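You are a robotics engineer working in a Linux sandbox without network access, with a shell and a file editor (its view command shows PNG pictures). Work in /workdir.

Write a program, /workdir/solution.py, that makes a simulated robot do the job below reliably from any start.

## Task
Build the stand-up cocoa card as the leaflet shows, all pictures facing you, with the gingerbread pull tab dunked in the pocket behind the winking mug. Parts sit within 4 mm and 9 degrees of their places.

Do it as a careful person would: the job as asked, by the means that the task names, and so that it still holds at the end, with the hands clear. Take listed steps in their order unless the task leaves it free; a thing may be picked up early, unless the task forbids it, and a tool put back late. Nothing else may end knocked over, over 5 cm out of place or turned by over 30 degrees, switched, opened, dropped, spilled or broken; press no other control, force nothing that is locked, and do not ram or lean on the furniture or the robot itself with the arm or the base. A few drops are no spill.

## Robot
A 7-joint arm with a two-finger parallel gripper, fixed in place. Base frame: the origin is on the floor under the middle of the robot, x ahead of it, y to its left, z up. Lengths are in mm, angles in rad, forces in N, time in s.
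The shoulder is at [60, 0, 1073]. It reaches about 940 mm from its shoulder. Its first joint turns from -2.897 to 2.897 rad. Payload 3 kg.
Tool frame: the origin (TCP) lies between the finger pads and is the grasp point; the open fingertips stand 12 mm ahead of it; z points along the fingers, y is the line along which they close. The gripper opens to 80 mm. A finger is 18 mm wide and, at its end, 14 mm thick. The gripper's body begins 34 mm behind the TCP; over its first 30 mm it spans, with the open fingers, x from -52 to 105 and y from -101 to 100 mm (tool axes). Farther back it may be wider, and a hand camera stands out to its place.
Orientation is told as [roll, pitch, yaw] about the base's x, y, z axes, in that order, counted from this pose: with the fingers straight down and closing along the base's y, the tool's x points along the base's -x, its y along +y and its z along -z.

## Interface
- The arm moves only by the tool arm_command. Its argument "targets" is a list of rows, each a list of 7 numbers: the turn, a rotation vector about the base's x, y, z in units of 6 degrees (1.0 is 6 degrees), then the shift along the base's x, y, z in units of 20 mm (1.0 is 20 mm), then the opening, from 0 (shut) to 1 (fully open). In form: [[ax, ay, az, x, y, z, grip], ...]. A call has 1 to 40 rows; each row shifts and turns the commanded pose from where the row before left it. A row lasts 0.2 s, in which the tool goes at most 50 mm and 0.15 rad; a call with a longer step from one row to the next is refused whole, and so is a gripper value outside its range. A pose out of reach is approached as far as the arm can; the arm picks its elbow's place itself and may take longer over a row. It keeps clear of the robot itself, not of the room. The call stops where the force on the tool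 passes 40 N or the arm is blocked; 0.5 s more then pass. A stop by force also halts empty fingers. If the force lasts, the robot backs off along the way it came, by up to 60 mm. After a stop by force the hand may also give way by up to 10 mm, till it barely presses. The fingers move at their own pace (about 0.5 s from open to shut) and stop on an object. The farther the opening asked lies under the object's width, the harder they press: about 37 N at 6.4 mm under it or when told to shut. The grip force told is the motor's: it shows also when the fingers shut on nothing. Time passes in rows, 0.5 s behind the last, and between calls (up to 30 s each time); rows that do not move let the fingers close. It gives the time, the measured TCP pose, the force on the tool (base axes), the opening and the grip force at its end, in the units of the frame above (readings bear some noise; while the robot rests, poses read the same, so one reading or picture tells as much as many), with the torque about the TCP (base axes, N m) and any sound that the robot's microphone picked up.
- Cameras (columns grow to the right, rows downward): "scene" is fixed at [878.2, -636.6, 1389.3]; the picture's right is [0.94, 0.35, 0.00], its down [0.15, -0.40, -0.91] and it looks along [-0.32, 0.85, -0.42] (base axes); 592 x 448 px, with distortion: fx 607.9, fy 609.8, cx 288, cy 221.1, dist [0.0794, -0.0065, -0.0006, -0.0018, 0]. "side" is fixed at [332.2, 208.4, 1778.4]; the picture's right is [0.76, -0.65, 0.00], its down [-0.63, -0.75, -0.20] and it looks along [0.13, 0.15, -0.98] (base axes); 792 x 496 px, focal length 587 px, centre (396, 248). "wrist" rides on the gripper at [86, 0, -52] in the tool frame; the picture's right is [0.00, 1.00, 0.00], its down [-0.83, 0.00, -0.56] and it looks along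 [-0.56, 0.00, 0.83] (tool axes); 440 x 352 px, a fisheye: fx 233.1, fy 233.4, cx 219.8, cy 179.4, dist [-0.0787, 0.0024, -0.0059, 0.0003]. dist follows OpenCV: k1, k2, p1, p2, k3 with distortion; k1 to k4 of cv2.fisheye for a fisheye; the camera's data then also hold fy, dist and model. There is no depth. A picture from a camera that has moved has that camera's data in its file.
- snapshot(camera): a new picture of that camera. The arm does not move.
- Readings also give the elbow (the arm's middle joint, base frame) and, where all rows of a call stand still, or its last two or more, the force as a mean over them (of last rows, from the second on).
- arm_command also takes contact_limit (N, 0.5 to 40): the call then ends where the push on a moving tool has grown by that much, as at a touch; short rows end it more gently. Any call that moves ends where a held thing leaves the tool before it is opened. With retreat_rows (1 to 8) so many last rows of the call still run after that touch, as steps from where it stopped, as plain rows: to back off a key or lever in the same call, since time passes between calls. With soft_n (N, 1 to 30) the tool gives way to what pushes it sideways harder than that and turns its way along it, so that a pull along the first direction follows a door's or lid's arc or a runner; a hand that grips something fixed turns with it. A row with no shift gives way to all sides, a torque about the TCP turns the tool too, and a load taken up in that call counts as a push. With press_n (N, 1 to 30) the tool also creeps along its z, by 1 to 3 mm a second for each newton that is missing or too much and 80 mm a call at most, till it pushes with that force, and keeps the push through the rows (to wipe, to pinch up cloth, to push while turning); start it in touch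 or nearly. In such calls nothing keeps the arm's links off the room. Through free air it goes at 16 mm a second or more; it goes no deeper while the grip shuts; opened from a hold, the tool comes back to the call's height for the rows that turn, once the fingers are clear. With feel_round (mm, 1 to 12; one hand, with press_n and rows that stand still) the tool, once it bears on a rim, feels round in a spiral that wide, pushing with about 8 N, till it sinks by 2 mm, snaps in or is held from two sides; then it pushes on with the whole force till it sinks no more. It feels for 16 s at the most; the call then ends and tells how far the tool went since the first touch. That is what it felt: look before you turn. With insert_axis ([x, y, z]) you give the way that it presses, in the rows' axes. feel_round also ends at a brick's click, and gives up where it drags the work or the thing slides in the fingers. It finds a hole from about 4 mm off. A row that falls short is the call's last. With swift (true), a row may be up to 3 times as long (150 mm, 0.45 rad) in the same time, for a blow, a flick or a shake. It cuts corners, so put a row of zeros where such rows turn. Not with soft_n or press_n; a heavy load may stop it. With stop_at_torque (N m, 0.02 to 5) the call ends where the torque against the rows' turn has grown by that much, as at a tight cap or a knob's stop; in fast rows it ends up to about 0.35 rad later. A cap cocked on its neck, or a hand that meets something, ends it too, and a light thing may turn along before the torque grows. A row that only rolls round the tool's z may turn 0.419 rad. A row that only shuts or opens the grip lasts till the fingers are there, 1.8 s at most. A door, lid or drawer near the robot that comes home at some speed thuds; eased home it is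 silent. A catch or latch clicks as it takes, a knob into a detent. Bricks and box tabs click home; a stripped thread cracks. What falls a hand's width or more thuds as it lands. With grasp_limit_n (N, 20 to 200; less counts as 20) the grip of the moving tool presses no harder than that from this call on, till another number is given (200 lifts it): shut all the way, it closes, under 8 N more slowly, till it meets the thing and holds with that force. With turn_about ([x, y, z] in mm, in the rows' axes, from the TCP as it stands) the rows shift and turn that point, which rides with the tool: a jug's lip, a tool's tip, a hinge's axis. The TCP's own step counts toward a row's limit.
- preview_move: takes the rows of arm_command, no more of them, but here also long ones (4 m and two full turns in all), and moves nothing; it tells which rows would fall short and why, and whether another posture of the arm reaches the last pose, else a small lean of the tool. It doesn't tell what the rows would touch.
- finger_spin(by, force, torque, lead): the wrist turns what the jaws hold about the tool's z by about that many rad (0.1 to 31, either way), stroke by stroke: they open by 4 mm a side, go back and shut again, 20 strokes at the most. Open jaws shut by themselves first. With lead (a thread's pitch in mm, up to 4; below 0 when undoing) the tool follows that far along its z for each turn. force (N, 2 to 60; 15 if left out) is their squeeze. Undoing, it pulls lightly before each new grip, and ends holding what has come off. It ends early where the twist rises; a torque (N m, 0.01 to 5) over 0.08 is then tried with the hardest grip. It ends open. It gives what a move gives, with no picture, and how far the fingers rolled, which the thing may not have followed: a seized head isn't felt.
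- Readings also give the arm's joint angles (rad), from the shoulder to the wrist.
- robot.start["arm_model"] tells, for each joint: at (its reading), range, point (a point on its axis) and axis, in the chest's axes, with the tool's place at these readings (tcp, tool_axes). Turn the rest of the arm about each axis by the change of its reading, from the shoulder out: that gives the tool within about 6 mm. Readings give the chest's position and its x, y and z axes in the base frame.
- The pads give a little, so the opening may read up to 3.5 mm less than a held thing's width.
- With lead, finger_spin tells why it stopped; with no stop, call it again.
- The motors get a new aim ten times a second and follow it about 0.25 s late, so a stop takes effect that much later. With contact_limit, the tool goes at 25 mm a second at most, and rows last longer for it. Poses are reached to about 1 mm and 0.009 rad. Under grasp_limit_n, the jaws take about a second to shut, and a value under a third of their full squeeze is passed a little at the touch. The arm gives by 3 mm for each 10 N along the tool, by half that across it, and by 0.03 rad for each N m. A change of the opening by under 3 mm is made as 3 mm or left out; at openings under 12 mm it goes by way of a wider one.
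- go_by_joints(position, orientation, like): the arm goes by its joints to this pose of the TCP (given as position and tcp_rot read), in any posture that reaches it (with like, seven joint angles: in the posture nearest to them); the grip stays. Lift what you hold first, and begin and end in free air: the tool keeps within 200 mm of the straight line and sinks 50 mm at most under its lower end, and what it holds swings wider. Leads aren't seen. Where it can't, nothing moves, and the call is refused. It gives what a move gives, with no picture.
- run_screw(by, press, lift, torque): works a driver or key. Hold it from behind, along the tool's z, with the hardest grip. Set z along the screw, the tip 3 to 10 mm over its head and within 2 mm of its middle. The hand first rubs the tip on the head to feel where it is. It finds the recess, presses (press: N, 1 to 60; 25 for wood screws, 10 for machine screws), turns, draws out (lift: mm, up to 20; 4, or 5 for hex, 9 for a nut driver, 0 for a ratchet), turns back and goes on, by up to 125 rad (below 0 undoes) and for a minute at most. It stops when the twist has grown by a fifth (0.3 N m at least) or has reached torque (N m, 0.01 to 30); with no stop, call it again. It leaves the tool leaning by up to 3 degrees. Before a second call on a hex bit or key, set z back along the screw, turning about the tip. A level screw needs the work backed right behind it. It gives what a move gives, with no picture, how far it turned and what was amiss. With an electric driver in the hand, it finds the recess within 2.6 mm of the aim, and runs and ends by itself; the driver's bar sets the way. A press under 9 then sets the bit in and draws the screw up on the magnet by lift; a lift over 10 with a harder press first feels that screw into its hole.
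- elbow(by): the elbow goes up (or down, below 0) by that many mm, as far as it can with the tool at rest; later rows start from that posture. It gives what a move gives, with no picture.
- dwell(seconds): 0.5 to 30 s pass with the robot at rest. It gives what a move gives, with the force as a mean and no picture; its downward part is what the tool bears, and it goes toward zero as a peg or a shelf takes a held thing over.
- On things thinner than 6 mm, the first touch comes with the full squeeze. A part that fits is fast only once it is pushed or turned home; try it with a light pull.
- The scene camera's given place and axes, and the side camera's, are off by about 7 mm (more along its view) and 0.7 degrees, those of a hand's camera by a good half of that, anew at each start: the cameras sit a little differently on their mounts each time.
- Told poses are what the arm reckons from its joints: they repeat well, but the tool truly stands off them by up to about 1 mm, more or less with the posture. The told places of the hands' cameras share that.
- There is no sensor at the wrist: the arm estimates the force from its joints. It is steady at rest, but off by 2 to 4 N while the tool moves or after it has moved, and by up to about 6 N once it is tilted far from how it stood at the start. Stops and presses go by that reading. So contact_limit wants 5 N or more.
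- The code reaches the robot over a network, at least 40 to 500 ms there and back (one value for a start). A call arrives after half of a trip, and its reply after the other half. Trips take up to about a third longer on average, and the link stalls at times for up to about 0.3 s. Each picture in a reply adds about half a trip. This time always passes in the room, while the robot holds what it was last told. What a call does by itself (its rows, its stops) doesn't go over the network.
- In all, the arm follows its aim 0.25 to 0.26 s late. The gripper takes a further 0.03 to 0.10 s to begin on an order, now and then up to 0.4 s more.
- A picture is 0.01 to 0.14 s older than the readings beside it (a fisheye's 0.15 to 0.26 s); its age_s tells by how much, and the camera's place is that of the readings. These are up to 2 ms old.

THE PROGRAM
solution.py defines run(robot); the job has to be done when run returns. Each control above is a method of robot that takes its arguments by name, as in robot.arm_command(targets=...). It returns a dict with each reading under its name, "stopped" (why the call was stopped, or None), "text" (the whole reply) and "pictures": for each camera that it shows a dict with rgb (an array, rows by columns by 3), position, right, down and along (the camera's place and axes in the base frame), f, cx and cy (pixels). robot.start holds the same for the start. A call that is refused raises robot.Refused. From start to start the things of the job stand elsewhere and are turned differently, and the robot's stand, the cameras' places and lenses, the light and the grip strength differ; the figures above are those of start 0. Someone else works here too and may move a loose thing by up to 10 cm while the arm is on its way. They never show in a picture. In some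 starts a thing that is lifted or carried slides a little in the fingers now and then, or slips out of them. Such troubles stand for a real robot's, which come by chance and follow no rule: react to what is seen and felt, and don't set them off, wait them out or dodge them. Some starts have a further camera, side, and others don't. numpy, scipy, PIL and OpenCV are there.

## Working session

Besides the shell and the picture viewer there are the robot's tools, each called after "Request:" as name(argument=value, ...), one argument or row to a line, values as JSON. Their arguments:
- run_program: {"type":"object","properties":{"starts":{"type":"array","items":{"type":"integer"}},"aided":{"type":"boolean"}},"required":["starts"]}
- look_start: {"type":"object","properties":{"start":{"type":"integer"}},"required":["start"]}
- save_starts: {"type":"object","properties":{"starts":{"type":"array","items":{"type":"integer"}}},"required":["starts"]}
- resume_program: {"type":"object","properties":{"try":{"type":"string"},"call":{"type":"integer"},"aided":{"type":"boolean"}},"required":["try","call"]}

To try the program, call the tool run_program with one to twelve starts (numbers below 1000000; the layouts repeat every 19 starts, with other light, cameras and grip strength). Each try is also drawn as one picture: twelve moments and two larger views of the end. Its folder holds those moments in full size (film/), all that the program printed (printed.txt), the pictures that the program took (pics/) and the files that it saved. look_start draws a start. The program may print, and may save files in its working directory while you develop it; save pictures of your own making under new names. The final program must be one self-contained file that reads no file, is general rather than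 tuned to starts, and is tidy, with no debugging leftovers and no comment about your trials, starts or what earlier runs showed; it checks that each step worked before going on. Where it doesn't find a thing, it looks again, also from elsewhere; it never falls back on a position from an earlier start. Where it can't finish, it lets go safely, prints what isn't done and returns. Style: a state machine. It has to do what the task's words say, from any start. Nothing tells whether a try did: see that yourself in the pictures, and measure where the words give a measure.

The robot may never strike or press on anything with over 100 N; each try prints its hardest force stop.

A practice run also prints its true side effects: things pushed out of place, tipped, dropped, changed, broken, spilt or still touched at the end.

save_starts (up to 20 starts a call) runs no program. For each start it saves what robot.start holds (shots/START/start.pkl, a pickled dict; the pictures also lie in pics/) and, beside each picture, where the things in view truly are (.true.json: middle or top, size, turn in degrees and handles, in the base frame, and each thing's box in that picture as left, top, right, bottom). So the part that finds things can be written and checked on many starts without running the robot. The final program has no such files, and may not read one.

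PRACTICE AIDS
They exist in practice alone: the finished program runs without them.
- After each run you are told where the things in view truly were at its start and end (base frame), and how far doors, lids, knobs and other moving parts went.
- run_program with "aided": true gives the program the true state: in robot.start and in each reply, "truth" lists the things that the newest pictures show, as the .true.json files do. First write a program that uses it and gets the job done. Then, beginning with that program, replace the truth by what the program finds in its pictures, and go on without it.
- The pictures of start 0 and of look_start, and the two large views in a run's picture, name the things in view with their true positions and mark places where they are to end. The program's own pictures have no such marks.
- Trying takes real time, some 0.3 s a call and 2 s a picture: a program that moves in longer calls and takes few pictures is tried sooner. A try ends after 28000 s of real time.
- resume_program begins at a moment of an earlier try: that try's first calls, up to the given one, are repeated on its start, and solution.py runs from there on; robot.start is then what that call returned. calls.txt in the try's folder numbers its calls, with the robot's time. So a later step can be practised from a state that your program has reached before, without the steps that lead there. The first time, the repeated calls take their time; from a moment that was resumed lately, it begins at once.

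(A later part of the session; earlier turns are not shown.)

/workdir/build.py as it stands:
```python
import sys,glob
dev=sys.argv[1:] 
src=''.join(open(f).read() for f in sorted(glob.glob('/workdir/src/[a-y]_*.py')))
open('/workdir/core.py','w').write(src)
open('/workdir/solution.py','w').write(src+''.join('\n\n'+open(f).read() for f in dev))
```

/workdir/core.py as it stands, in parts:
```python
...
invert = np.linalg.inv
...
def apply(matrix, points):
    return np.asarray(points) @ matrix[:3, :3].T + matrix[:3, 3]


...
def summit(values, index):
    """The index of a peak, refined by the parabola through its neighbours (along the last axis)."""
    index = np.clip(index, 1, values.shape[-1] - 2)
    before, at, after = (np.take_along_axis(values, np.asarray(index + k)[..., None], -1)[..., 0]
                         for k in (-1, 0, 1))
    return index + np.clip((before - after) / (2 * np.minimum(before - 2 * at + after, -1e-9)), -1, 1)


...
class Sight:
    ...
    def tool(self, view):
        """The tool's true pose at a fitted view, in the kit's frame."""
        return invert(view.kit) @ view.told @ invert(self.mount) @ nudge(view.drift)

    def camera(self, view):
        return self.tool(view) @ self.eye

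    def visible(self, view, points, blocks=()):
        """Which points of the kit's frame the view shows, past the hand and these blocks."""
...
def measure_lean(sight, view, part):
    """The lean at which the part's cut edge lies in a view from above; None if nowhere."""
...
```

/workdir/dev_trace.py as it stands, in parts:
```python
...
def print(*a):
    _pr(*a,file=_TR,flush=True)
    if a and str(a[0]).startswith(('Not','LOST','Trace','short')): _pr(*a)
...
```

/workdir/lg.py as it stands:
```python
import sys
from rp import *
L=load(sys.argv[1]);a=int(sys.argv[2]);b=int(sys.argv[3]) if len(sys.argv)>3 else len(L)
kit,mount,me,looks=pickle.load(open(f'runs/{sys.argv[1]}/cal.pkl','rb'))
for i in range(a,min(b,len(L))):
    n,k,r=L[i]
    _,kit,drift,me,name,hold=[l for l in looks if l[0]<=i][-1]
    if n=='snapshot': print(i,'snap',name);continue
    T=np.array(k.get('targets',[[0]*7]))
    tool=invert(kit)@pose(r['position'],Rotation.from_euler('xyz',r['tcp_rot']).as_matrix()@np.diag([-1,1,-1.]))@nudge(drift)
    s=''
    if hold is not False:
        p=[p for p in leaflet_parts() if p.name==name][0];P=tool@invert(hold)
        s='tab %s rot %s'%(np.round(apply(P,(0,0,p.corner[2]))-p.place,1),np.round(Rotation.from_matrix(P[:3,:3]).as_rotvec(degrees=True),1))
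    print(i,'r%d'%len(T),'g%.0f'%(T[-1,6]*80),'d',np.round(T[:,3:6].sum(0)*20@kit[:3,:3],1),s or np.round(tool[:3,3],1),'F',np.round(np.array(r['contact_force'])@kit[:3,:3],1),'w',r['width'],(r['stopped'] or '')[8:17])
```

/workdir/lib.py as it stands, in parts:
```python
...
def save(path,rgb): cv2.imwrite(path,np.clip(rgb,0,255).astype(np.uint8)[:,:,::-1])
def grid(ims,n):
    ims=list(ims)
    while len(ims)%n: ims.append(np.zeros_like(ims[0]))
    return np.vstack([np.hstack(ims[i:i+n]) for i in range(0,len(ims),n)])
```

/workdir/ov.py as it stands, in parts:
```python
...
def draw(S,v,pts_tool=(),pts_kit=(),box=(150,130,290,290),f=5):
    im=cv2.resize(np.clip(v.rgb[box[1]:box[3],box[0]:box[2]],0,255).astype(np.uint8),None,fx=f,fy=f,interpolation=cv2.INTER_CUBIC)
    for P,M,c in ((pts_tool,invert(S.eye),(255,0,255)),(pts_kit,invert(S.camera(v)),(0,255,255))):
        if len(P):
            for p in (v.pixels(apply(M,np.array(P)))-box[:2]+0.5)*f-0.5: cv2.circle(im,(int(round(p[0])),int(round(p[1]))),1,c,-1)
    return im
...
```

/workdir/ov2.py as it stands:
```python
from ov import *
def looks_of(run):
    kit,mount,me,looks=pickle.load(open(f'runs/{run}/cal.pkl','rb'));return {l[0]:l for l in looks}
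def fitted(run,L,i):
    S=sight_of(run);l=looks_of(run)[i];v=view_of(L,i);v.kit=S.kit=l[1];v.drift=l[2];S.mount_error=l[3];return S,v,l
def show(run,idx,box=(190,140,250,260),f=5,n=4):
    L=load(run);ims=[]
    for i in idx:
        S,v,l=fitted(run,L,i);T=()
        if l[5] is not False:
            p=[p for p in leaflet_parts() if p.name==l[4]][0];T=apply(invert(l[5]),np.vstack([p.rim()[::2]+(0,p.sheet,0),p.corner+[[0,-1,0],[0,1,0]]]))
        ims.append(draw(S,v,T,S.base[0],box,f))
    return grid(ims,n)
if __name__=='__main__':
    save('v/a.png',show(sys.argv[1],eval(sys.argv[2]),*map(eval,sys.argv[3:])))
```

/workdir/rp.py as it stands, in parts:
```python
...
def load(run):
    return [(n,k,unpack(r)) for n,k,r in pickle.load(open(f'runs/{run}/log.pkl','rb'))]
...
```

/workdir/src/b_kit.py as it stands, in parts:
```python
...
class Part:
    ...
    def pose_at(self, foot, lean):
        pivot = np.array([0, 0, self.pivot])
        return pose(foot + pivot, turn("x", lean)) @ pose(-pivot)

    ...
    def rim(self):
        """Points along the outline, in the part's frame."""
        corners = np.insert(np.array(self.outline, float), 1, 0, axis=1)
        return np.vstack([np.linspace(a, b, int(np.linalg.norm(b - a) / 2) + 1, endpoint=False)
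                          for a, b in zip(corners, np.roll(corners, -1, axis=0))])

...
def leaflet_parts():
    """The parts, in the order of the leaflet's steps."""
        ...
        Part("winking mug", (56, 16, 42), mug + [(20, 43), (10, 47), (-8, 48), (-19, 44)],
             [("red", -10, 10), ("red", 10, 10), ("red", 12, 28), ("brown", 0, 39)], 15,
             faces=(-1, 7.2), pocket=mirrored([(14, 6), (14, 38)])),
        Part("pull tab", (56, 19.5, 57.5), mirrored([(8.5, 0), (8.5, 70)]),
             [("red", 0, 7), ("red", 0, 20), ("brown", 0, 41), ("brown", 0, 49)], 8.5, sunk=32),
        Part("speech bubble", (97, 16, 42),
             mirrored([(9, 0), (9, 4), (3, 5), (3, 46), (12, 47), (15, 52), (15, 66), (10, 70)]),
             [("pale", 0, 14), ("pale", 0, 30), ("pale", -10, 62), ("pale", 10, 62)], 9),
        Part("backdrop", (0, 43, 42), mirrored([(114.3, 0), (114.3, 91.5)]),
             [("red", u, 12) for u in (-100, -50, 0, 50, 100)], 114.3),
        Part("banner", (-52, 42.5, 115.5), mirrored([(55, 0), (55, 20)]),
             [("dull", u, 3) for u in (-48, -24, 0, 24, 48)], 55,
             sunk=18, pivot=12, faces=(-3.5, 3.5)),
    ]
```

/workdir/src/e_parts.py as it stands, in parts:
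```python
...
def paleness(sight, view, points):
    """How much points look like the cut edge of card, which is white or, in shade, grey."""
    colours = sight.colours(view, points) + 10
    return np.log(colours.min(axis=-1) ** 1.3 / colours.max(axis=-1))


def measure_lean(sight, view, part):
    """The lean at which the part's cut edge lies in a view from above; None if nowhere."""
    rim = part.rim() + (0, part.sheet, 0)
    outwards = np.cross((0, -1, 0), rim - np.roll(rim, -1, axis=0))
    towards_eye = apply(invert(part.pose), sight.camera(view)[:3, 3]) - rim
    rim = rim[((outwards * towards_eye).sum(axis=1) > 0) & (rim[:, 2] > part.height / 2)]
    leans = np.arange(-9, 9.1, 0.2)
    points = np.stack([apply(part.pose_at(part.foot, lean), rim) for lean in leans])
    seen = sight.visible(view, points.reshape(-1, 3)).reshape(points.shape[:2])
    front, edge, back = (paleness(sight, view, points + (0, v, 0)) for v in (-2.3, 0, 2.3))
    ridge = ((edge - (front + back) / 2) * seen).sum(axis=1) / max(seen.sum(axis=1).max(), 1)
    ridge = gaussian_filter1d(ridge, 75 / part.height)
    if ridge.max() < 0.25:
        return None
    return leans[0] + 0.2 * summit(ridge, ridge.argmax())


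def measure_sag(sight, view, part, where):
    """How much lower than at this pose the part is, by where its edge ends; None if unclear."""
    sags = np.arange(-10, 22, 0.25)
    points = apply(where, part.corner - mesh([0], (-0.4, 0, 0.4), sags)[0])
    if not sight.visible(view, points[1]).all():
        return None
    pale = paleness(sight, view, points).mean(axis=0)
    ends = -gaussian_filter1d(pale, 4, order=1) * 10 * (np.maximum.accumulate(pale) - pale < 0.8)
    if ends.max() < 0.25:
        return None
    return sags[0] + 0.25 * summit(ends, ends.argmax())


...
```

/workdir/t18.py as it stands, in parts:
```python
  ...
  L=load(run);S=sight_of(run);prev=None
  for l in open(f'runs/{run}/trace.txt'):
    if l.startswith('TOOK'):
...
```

View /workdir/runs/015_start7/film.png

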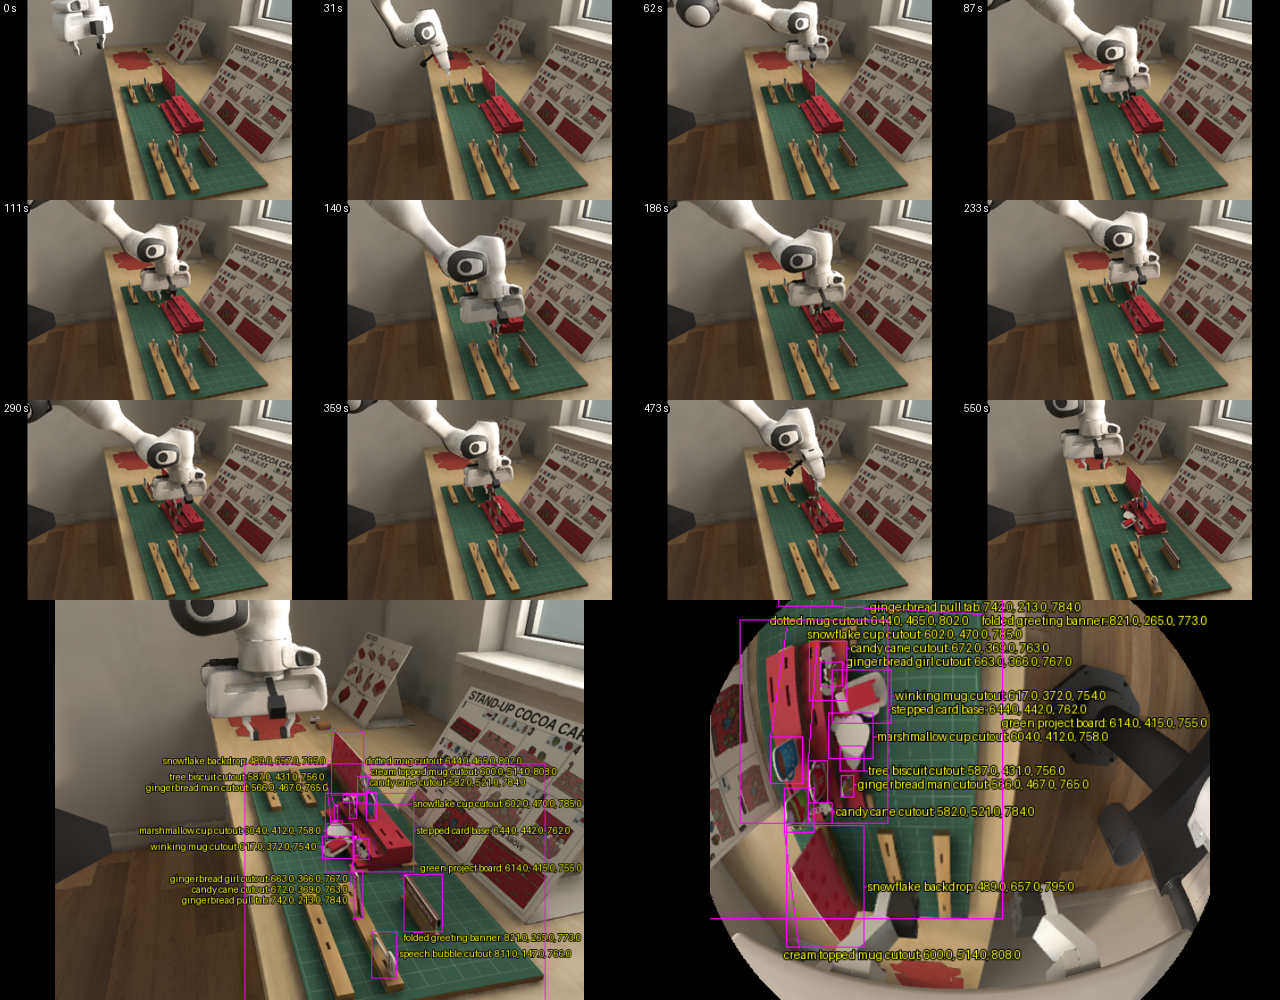

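```bash
cd /workdir && cat > t19.py <<'E'
from ov2 import *
import glob,sys
# collect hover looks at standing parts with truth
def collect(run):
    L=load(run);lk=looks_of(run);out=[]
    tr=[l for l in open(f'runs/{run}/trace.txt') if l.startswith('[')][0]
    for i,l in lk.items():
        S,v,l=fitted(run,L,i)
        if l[5] is not False or abs(S.tool(v)[1,0])>.5: continue
        name=l[4] or 'backdrop'
        p=[p for p in leaflet_parts() if p.name==name][0]
        if p.rides: continue
        key=name.replace('left ','').replace('right ','');t=S.tool(v)[:3,3]
        T=[(apply(invert(v.kit),x['centre']),x['tilt']) for x in L[i][2]['truth'] if key in x['name']]
        if not T: continue
        c,tilt=min(T,key=lambda x:np.linalg.norm(x[0]-t))
        if np.linalg.norm((c-t)[:2])>30 or tilt>9: continue
        lo,hi=p.bounds
        if abs(c[0])<120: p.foot=np.array(p.place,float)
        else: p.foot=np.array([c[0]-(lo[0]+hi[0])/2-1,min((-150,-85,-70,35),key=lambda x:abs(x-c[1])),13.])
        d=c[1]-p.foot[1]-np.mean(p.faces)
        out.append((run,i,S,v,p,tilt*(-1 if d>0 else 1)))
    return out
if __name__=='__main__':
    D=[]
    for run in sorted(glob.glob('runs/015*')): D+=collect(run[5:])
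    pickle.dump(D,open('/tmp/lean.pkl','wb'));print(len(D))
E
python3 t19.py && cat > t20.py <<'E'
from ov2 import *
D=pickle.load(open('/tmp/lean.pkl','rb'));E=[];bad=[]
for k,(run,i,S,v,p,t) in enumerate(D):
    m=measure_lean(S,v,p)
    e=np.nan if m is None else np.radians(m-t)*(p.height+4.7);E.append(e)
    if not abs(e)<2: print(k,run,i,p.name,p.foot,t,m and round(m,1));bad.append(k)
E=np.array(E);print(len(E),np.nanmean(E),np.nanstd(E))
ims=[]
for k in bad[:12]:
    run,i,S,v,p,t=D[k];ims.append(draw(S,v,(),apply(p.pose_at(p.foot,t),p.rim()[::3]),(140,60,300,280),2))
if ims: save('v/a.png',grid(ims,4))
E
python3 t20.py
```

```text
157
12 015_start1 31 backdrop [-261.6   35.    13. ] 4 2.3
16 015_start2 31 backdrop [-259.78   35.     13.  ] 4 None
37 015_start2 307 pull tab [236.76 -85.    13.  ] 6 3.2
40 015_start2 367 speech bubble [97. 16. 42.] 6 -1.2
41 015_start2 374 backdrop [-259.04   35.     13.  ] 6 None
42 015_start2 387 backdrop [-259.01   35.     13.  ] 6 None
43 015_start2 399 backdrop [-260.63   35.     13.  ] 6 None
44 015_start2 412 backdrop [-260.44   35.     13.  ] 0 None
45 015_start4 31 backdrop [-261.26   35.     13.  ] 4 2.5
77 015_start5 291 pull tab [237.17 -85.    13.  ] 6 3.1
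81 015_start5 346 backdrop [-259.09   35.     13.  ] 6 None
103 015_start6 313 winking mug [56. 16. 42.] 3 -2.6
104 015_start6 319 pull tab [237.81 -85.    13.  ] 6 3.0
108 015_start6 372 backdrop [-258.3   35.    13. ] 6 None
110 015_start7 31 backdrop [-259.87   35.     13.  ] 4 2.6
122 015_start7 227 left candy cane [-97. -11.  28.] 0 -2.3
151 015_start8 327 pull tab [237.79 -85.    13.  ] 6 3.4
152 015_start8 348 pull tab [56.  19.5 57.5] -5 3.0
155 015_start8 381 backdrop [-259.54   35.     13.  ] 6 None
157 -0.41141606755030186 1.4291811070709455
```

View /workdir/v/a.png

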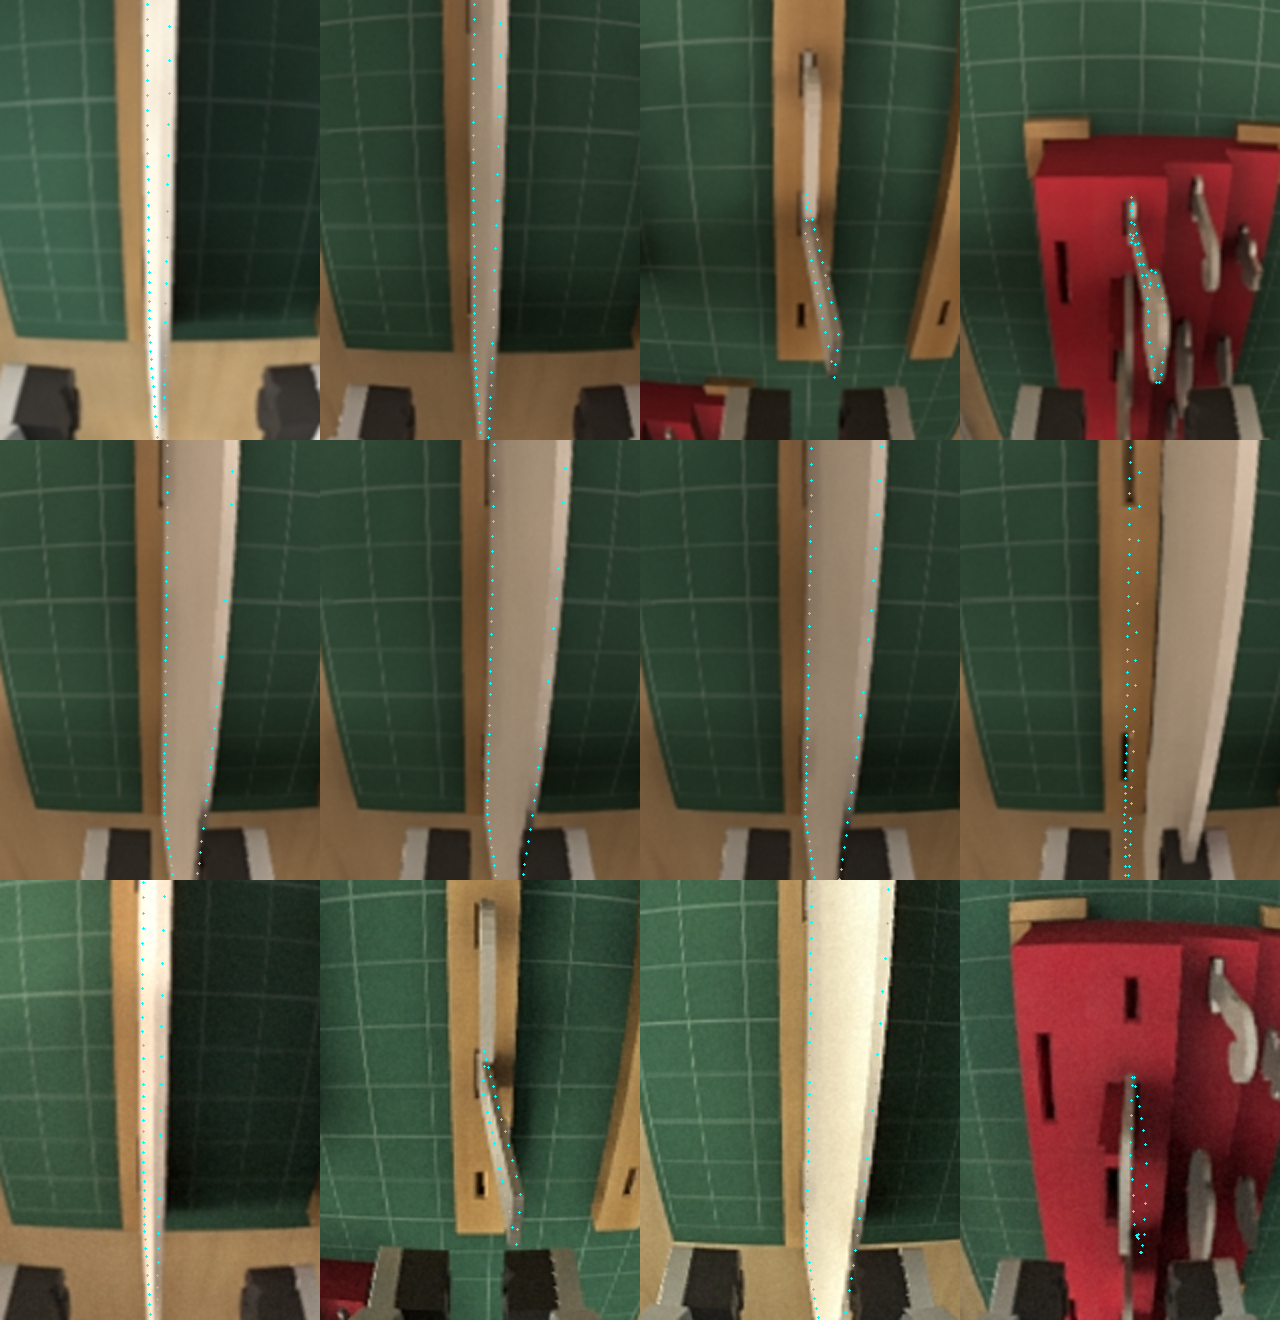

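```bash
cd /workdir && python3 - <<'E'
p='src/e_parts.py';s=open(p).read()
a=s.index('def measure_lean');b=s.index('def measure_sag')
s=s[:a]+'''def measure_lean(sight, view, part):
    """The lean at which the part's cut edge lies in a view from above; None if nowhere.

    The edge is paler than what lies beyond it; on its other side a face may show, pale or not.
    """
    eye = sight.camera(view)[:3, 3]
    rim = part.rim() + (0, part.sheet, 0)
    outwards = np.cross((0, -1, 0), rim - np.roll(rim, -1, axis=0))
    towards_eye = apply(invert(part.pose), eye) - rim
    rim = rim[((outwards * towards_eye).sum(axis=1) > 0) & (rim[:, 2] > part.height / 2)]
    leans = np.arange(-9, 9.1, 0.2)
    poses = [part.pose_at(part.foot, lean) for lean in leans]
    points = np.stack([apply(where, rim) for where in poses])
    eyes = np.array([apply(invert(where), eye) for where in poses])
    back_shows = np.clip(eyes[:, 1:2] * part.height / eyes[:, 2:] / 2, -1, 1)
    seen = sight.visible(view, points.reshape(-1, 3)).reshape(points.shape[:2])
    front, edge, back = (paleness(sight, view, points + (0, v, 0)) for v in (-2.3, 0, 2.3))
    beyond = (front * (1 + back_shows) + back * (1 - back_shows)) / 2
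    ridge = ((edge - beyond) * seen).sum(axis=1) / max(seen.sum(axis=1).max(), 1)
    ridge = gaussian_filter1d(ridge, 120 / part.height)
    if ridge.max() < 0.25:
        return None
    return leans[0] + 0.2 * summit(ridge, ridge.argmax())


'''+s[b:]
open(p,'w').write(s)
E
python3 build.py && python3 t20.py
```

```text
37 015_start2 307 pull tab [236.76 -85.    13.  ] 6 None
38 015_start2 343 pull tab [56.  19.5 57.5] 0 1.6
42 015_start2 387 backdrop [-259.01   35.     13.  ] 6 None
43 015_start2 399 backdrop [-260.63   35.     13.  ] 6 None
44 015_start2 412 backdrop [-260.44   35.     13.  ] 0 None
58 015_start5 34 gingerbread man [ 290.33 -150.     13.  ] 0 None
77 015_start5 291 pull tab [237.17 -85.    13.  ] 6 3.4
103 015_start6 313 winking mug [56. 16. 42.] 3 -3.2
122 015_start7 227 left candy cane [-97. -11.  28.] 0 -3.0
157 -0.23170701189345588 0.7848262124218526
```

```bash
cd /workdir && sed -i 's/    if ridge.max() < 0.25:/    if ridge.max() < 0.15:/' src/e_parts.py; grep -E "TOOK|sag|put|hang|LOST|final|check (b|pull|speech)" runs/015_start5/trace.txt | cut -c1-120; grep -n "TOOK dotted" -B1 -A2 runs/015_start5/trace.txt | cut -c1-100; python3 lg.py 015_start5 250 262; for s in 6 8; do grep -E "sag [^N0]|sag -[1-9]|left [1-9]|hang|final|TOOK (w|cr|do|ba)|check (b|pull|speech)" runs/015_start$s/trace.txt | cut -c1-120; done
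```

```text
TOOK gingerbread man [-0.   0.  33.4] tilt 0 6.0 0.0 lean -0.4 w 1.5 40.6
   sag -0.37154731154441833
   put gingerbread man [0. 0. 0.] left 8.4 
   sag 1.3756582736968994
   put gingerbread man [ 0.  -0.8  0. ] left 0.1 
TOOK tree biscuit [ 0.  0. 31.] tilt 12 0.0 3.0 lean -0.2 w 1.8 40.8
   sag -0.6063445657491684
   put tree biscuit [0.   0.25 0.  ] left 0.1 
TOOK gingerbread girl [ 0.1  0.  31.4] tilt 0 0.0 0.0 lean -0.2 w 1.5 40.8
   sag -0.0353962779045105
   put gingerbread girl [0. 0. 0.] left 0.3 
TOOK snowflake cup [ 1.5  0.  37.7] tilt 0 0.0 0.0 lean -0.2 w 1.5 40.7
   sag 0.37565964460372925
   put snowflake cup [0. 0. 0.] left 0.6 
TOOK marshmallow cup [-1.1  0.  38. ] tilt 0 0.0 0.0 lean 0.1 w 1.5 41.0
   sag -0.7522812127135694
   put marshmallow cup [0. 0. 0.] left 0.4 
TOOK left candy cane [-4.1  0.  44.4] tilt 0 0.0 3.0 lean -0.0 w 1.5 41.2
   sag -1.1221604272723198
   put left candy cane [0.   0.25 0.  ] left -0.3 
TOOK right candy cane [-0.7  0.  43.6] tilt 0 0.0 0.0 lean 0.0 w 1.8 40.9
   sag -0.7593859247863293
   put right candy cane [0. 0. 0.] left 0.6 
TOOK cream topped mug [ 1.7  0.  48.5] tilt 0 5.0 0.0 lean 0.3 w 2.4 41.4
   sag -0.7352115446701646
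   put cream topped mug [0. 0. 0.] left -0.3 
TOOK dotted mug [ 1.   0.  44.3] tilt 0 5.0 0.0 lean -0.1 w 1.5 41.2
LOST dotted mug [-154.8   -26.57  165.59]
LOST [('dotted mug cutout', array([-160.75,  -64.49,   14.  ]), 98.0, 90, array([13., 15.]), array([-161.31,  -65.87,   
TOOK winking mug [-1.8  3.1 37.5] tilt 0 6.0 0.0 lean -3.0 w 8.1 29.4
   sag 0.3898220434784889
   put winking mug [0. 0. 0.] left 0.5 
TOOK pull tab [-1.5  0.  66.2] tilt 0 0.0 0.0 lean 3.1 w 1.5 41.0
   sag -0.8698326051235199
   put pull tab [0.35 2.03 0.  ] left -0.0 
   check pull tab True lean -4.5 du -0.4 dz 1.0 score 0.92
TOOK speech bubble [-0.5  0.  67.9] tilt 0 0.0 0.0 lean -0.2 w 1.5 41.0
   sag 0.14451949298381805
   put speech bubble [0. 0. 0.] left 0.1 
   check speech bubble True lean -0.1 du 0.7 dz 0.1 score 0.90
TOOK backdrop [ 0.3  0.  88.4] tilt 0 0.0 0.0 lean 3.6 w 1.5 41.4
   sag None
   put backdrop [0. 0. 0.] left 4.2 stopped in row 2:
   check backdrop True lean 5.9 du -0.9 dz 0.6 score 0.75
TOOK banner [-0.5  0.  18.7] tilt 0 0.0 0.0 lean 0.0 w 6.3 29.6
   hang [  0.   -10.86  -0.  ] touch 6.1 left 0.7 
   check banner True lean 0.0 du -0.5 dz 1.0 score 0.95
   final lean 0.9083749137486894
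80-  #246 t450 0.8424336973478939 [-332.5  -76.4   83.3] stand true-est [ 1.6 -0.6  0.5] yaw 0 tilt 
81:TOOK dotted mug [ 1.   0.  44.3] tilt 0 5.0 0.0 lean -0.1 w 1.5 41.2
82-LOST dotted mug [-154.8   -26.57  165.59]
83-  #259 t470 0.7435456110154905 [-155.   -27.   150.6] stand true-est [179.6   5.1 -17.5] yaw 98 t
250 r2 g21 d [ 1.   0.2 -0.4] [-333.2  -73.8   56.1] F [ 1.1  0.3 -0.7] w 21.6 
251 r2 g21 d [-0.5 -0.3  0.4] [-333.3  -73.8   57.3] F [ 0.7 -0.1  0.2] w 21.6 
252 r2 g21 d [-0.3 -0.2 -0.2] [-334.2  -74.3   57.1] F [-0.   0.3  0.7] w 21.6 
253 r4 g0 d [0. 0. 0.] [-334.2  -74.5   57.1] F [-0.1 -0.2  0.6] w 1.5 
254 r3 g0 d [ 0.  -1.5 17.4] [-333.7  -76.    74.8] F [ 1.  -0.7  0.2] w 1.5 
255 r4 g0 d [ 0.  -0.  91.5] [-333.8  -76.3  165.6] F [-0.1 -1.1 -0.9] w 1.5 
256 r11 g0 d [323.3  89.6   0. ] [-154.8  -26.4  166. ] F [ 1.1 -1.5 -0.5] w 0.0 in row 6:
257 r2 g60 d [0. 0. 0.] [-155.   -26.5  166. ] F [ 1.4  1.  -1.1] w 59.7 
258 r2 g60 d [  0.    0.  -15.6] [-154.8  -26.8  150.3] F [ 2.8 -0.9  0.1] w 59.7 
259 snap dotted mug
260 r15 g60 d [ -0.1 -20.4   0. ] [-155.   -46.2  150.8] F [-0.4 -0.7  1.1] w 59.7 
261 snap dotted mug
   sag -0.41147835552692413
   sag -0.444820836186409
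   sag -1.6137824580073357
   put left candy cane [0.   0.25 0.  ] left 11.0 stopped in row 6:
   sag -0.35397519171237946
   put left candy cane [ 0.   -0.55  0.  ] left 8.2 
   put left candy cane [0.   1.05 0.  ] left 11.3 stopped in row 6:
   put left candy cane [1.3  0.25 0.  ] left 1.8 stopped in row 2:
   sag -1.865145392715931
   put right candy cane [0. 0. 0.] left 1.4 stopped in row 2:
TOOK cream topped mug [ 1.1  0.  47.9] tilt 0 5.0 0.0 lean -0.1 w 2.4 28.3
   sag -0.9252860844135284
TOOK dotted mug [ 1.3  0.  44.3] tilt 0 5.0 0.0 lean -0.1 w 1.8 28.3
   sag -1.5386640764772892
   put dotted mug [0. 0. 0.] left 1.2 stopped in row 2:
TOOK winking mug [-1.8  3.1 36.7] tilt 0 6.0 0.0 lean -3.0 w 8.2 20.2
   sag 1.3797831758856773
   check pull tab True lean -3.0 du -0.2 dz 0.9 score 0.92
   sag 1.1320971846580505
   check speech bubble True lean -0.2 du 0.5 dz -0.1 score 0.86
TOOK backdrop [ 0.7  0.  88. ] tilt 0 0.0 0.0 lean 3.7 w 1.8 28.8
   check backdrop True lean 5.9 du 0.4 dz 0.7 score 0.73
TOOK banner [-0.1  0.  18.8] tilt 0 0.0 0.0 lean 0.0 w 6.4 24.4
   hang [  0.   -10.89  -0.  ] touch 13.1 left 1.2 
   check banner True lean 0.0 du 14.0 dz 0.5 score 0.93
   final lean 5.901571533830918
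   sag -1.1189014315605164
   sag -1.1154696121811867
   sag -0.8412409797310829
   put gingerbread girl [0. 0. 0.] left 6.2 
   sag -1.3594640716910362
   sag -0.6149214431643486
   sag -0.616180807352066
   put left candy cane [0. 0. 0.] left 9.1 
   sag 5.78623827919364
   put left candy cane [ 0.  -0.8  0. ] left 3.6 stopped in row 3:
   sag -0.8745628520846367
TOOK cream topped mug [ 1.7  0.  48.5] tilt 0 5.0 0.0 lean -0.1 w 2.5 25.7
   sag -1.8601614609360695
   put cream topped mug [0. 0. 0.] left 1.5 
TOOK dotted mug [ 1.3  0.  43.8] tilt 0 5.0 0.0 lean 0.1 w 1.7 25.8
TOOK winking mug [-1.4  3.1 37.4] tilt 0 6.0 0.0 lean -2.8 w 8.4 18.5
   put winking mug [0. 0. 0.] left 9.1 stopped in row 6:
   put winking mug [ 0.  -0.8  0. ] left 9.5 stopped in row 6:
   sag -1.208411544561386
   check pull tab True lean 3.0 du -1.4 dz 5.4 score 0.93
   check speech bubble True lean 0.4 du -0.2 dz 0.0 score 0.84
TOOK backdrop [-0.6  0.  88.7] tilt 0 0.0 0.0 lean 3.9 w 1.7 26.0
   check backdrop True lean 5.1 du 0.6 dz 0.7 score 0.68
TOOK banner [ 0.2  0.  19.6] tilt 0 0.0 0.0 lean 0.0 w 6.5 22.8
   hang [ 0.   -9.47 -0.  ] touch 13.3 left 0.7 stopped in row 9:
   check banner True lean 0.0 du 0.3 dz 0.8 score 0.94
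   final lean 0.9078981481009833
```

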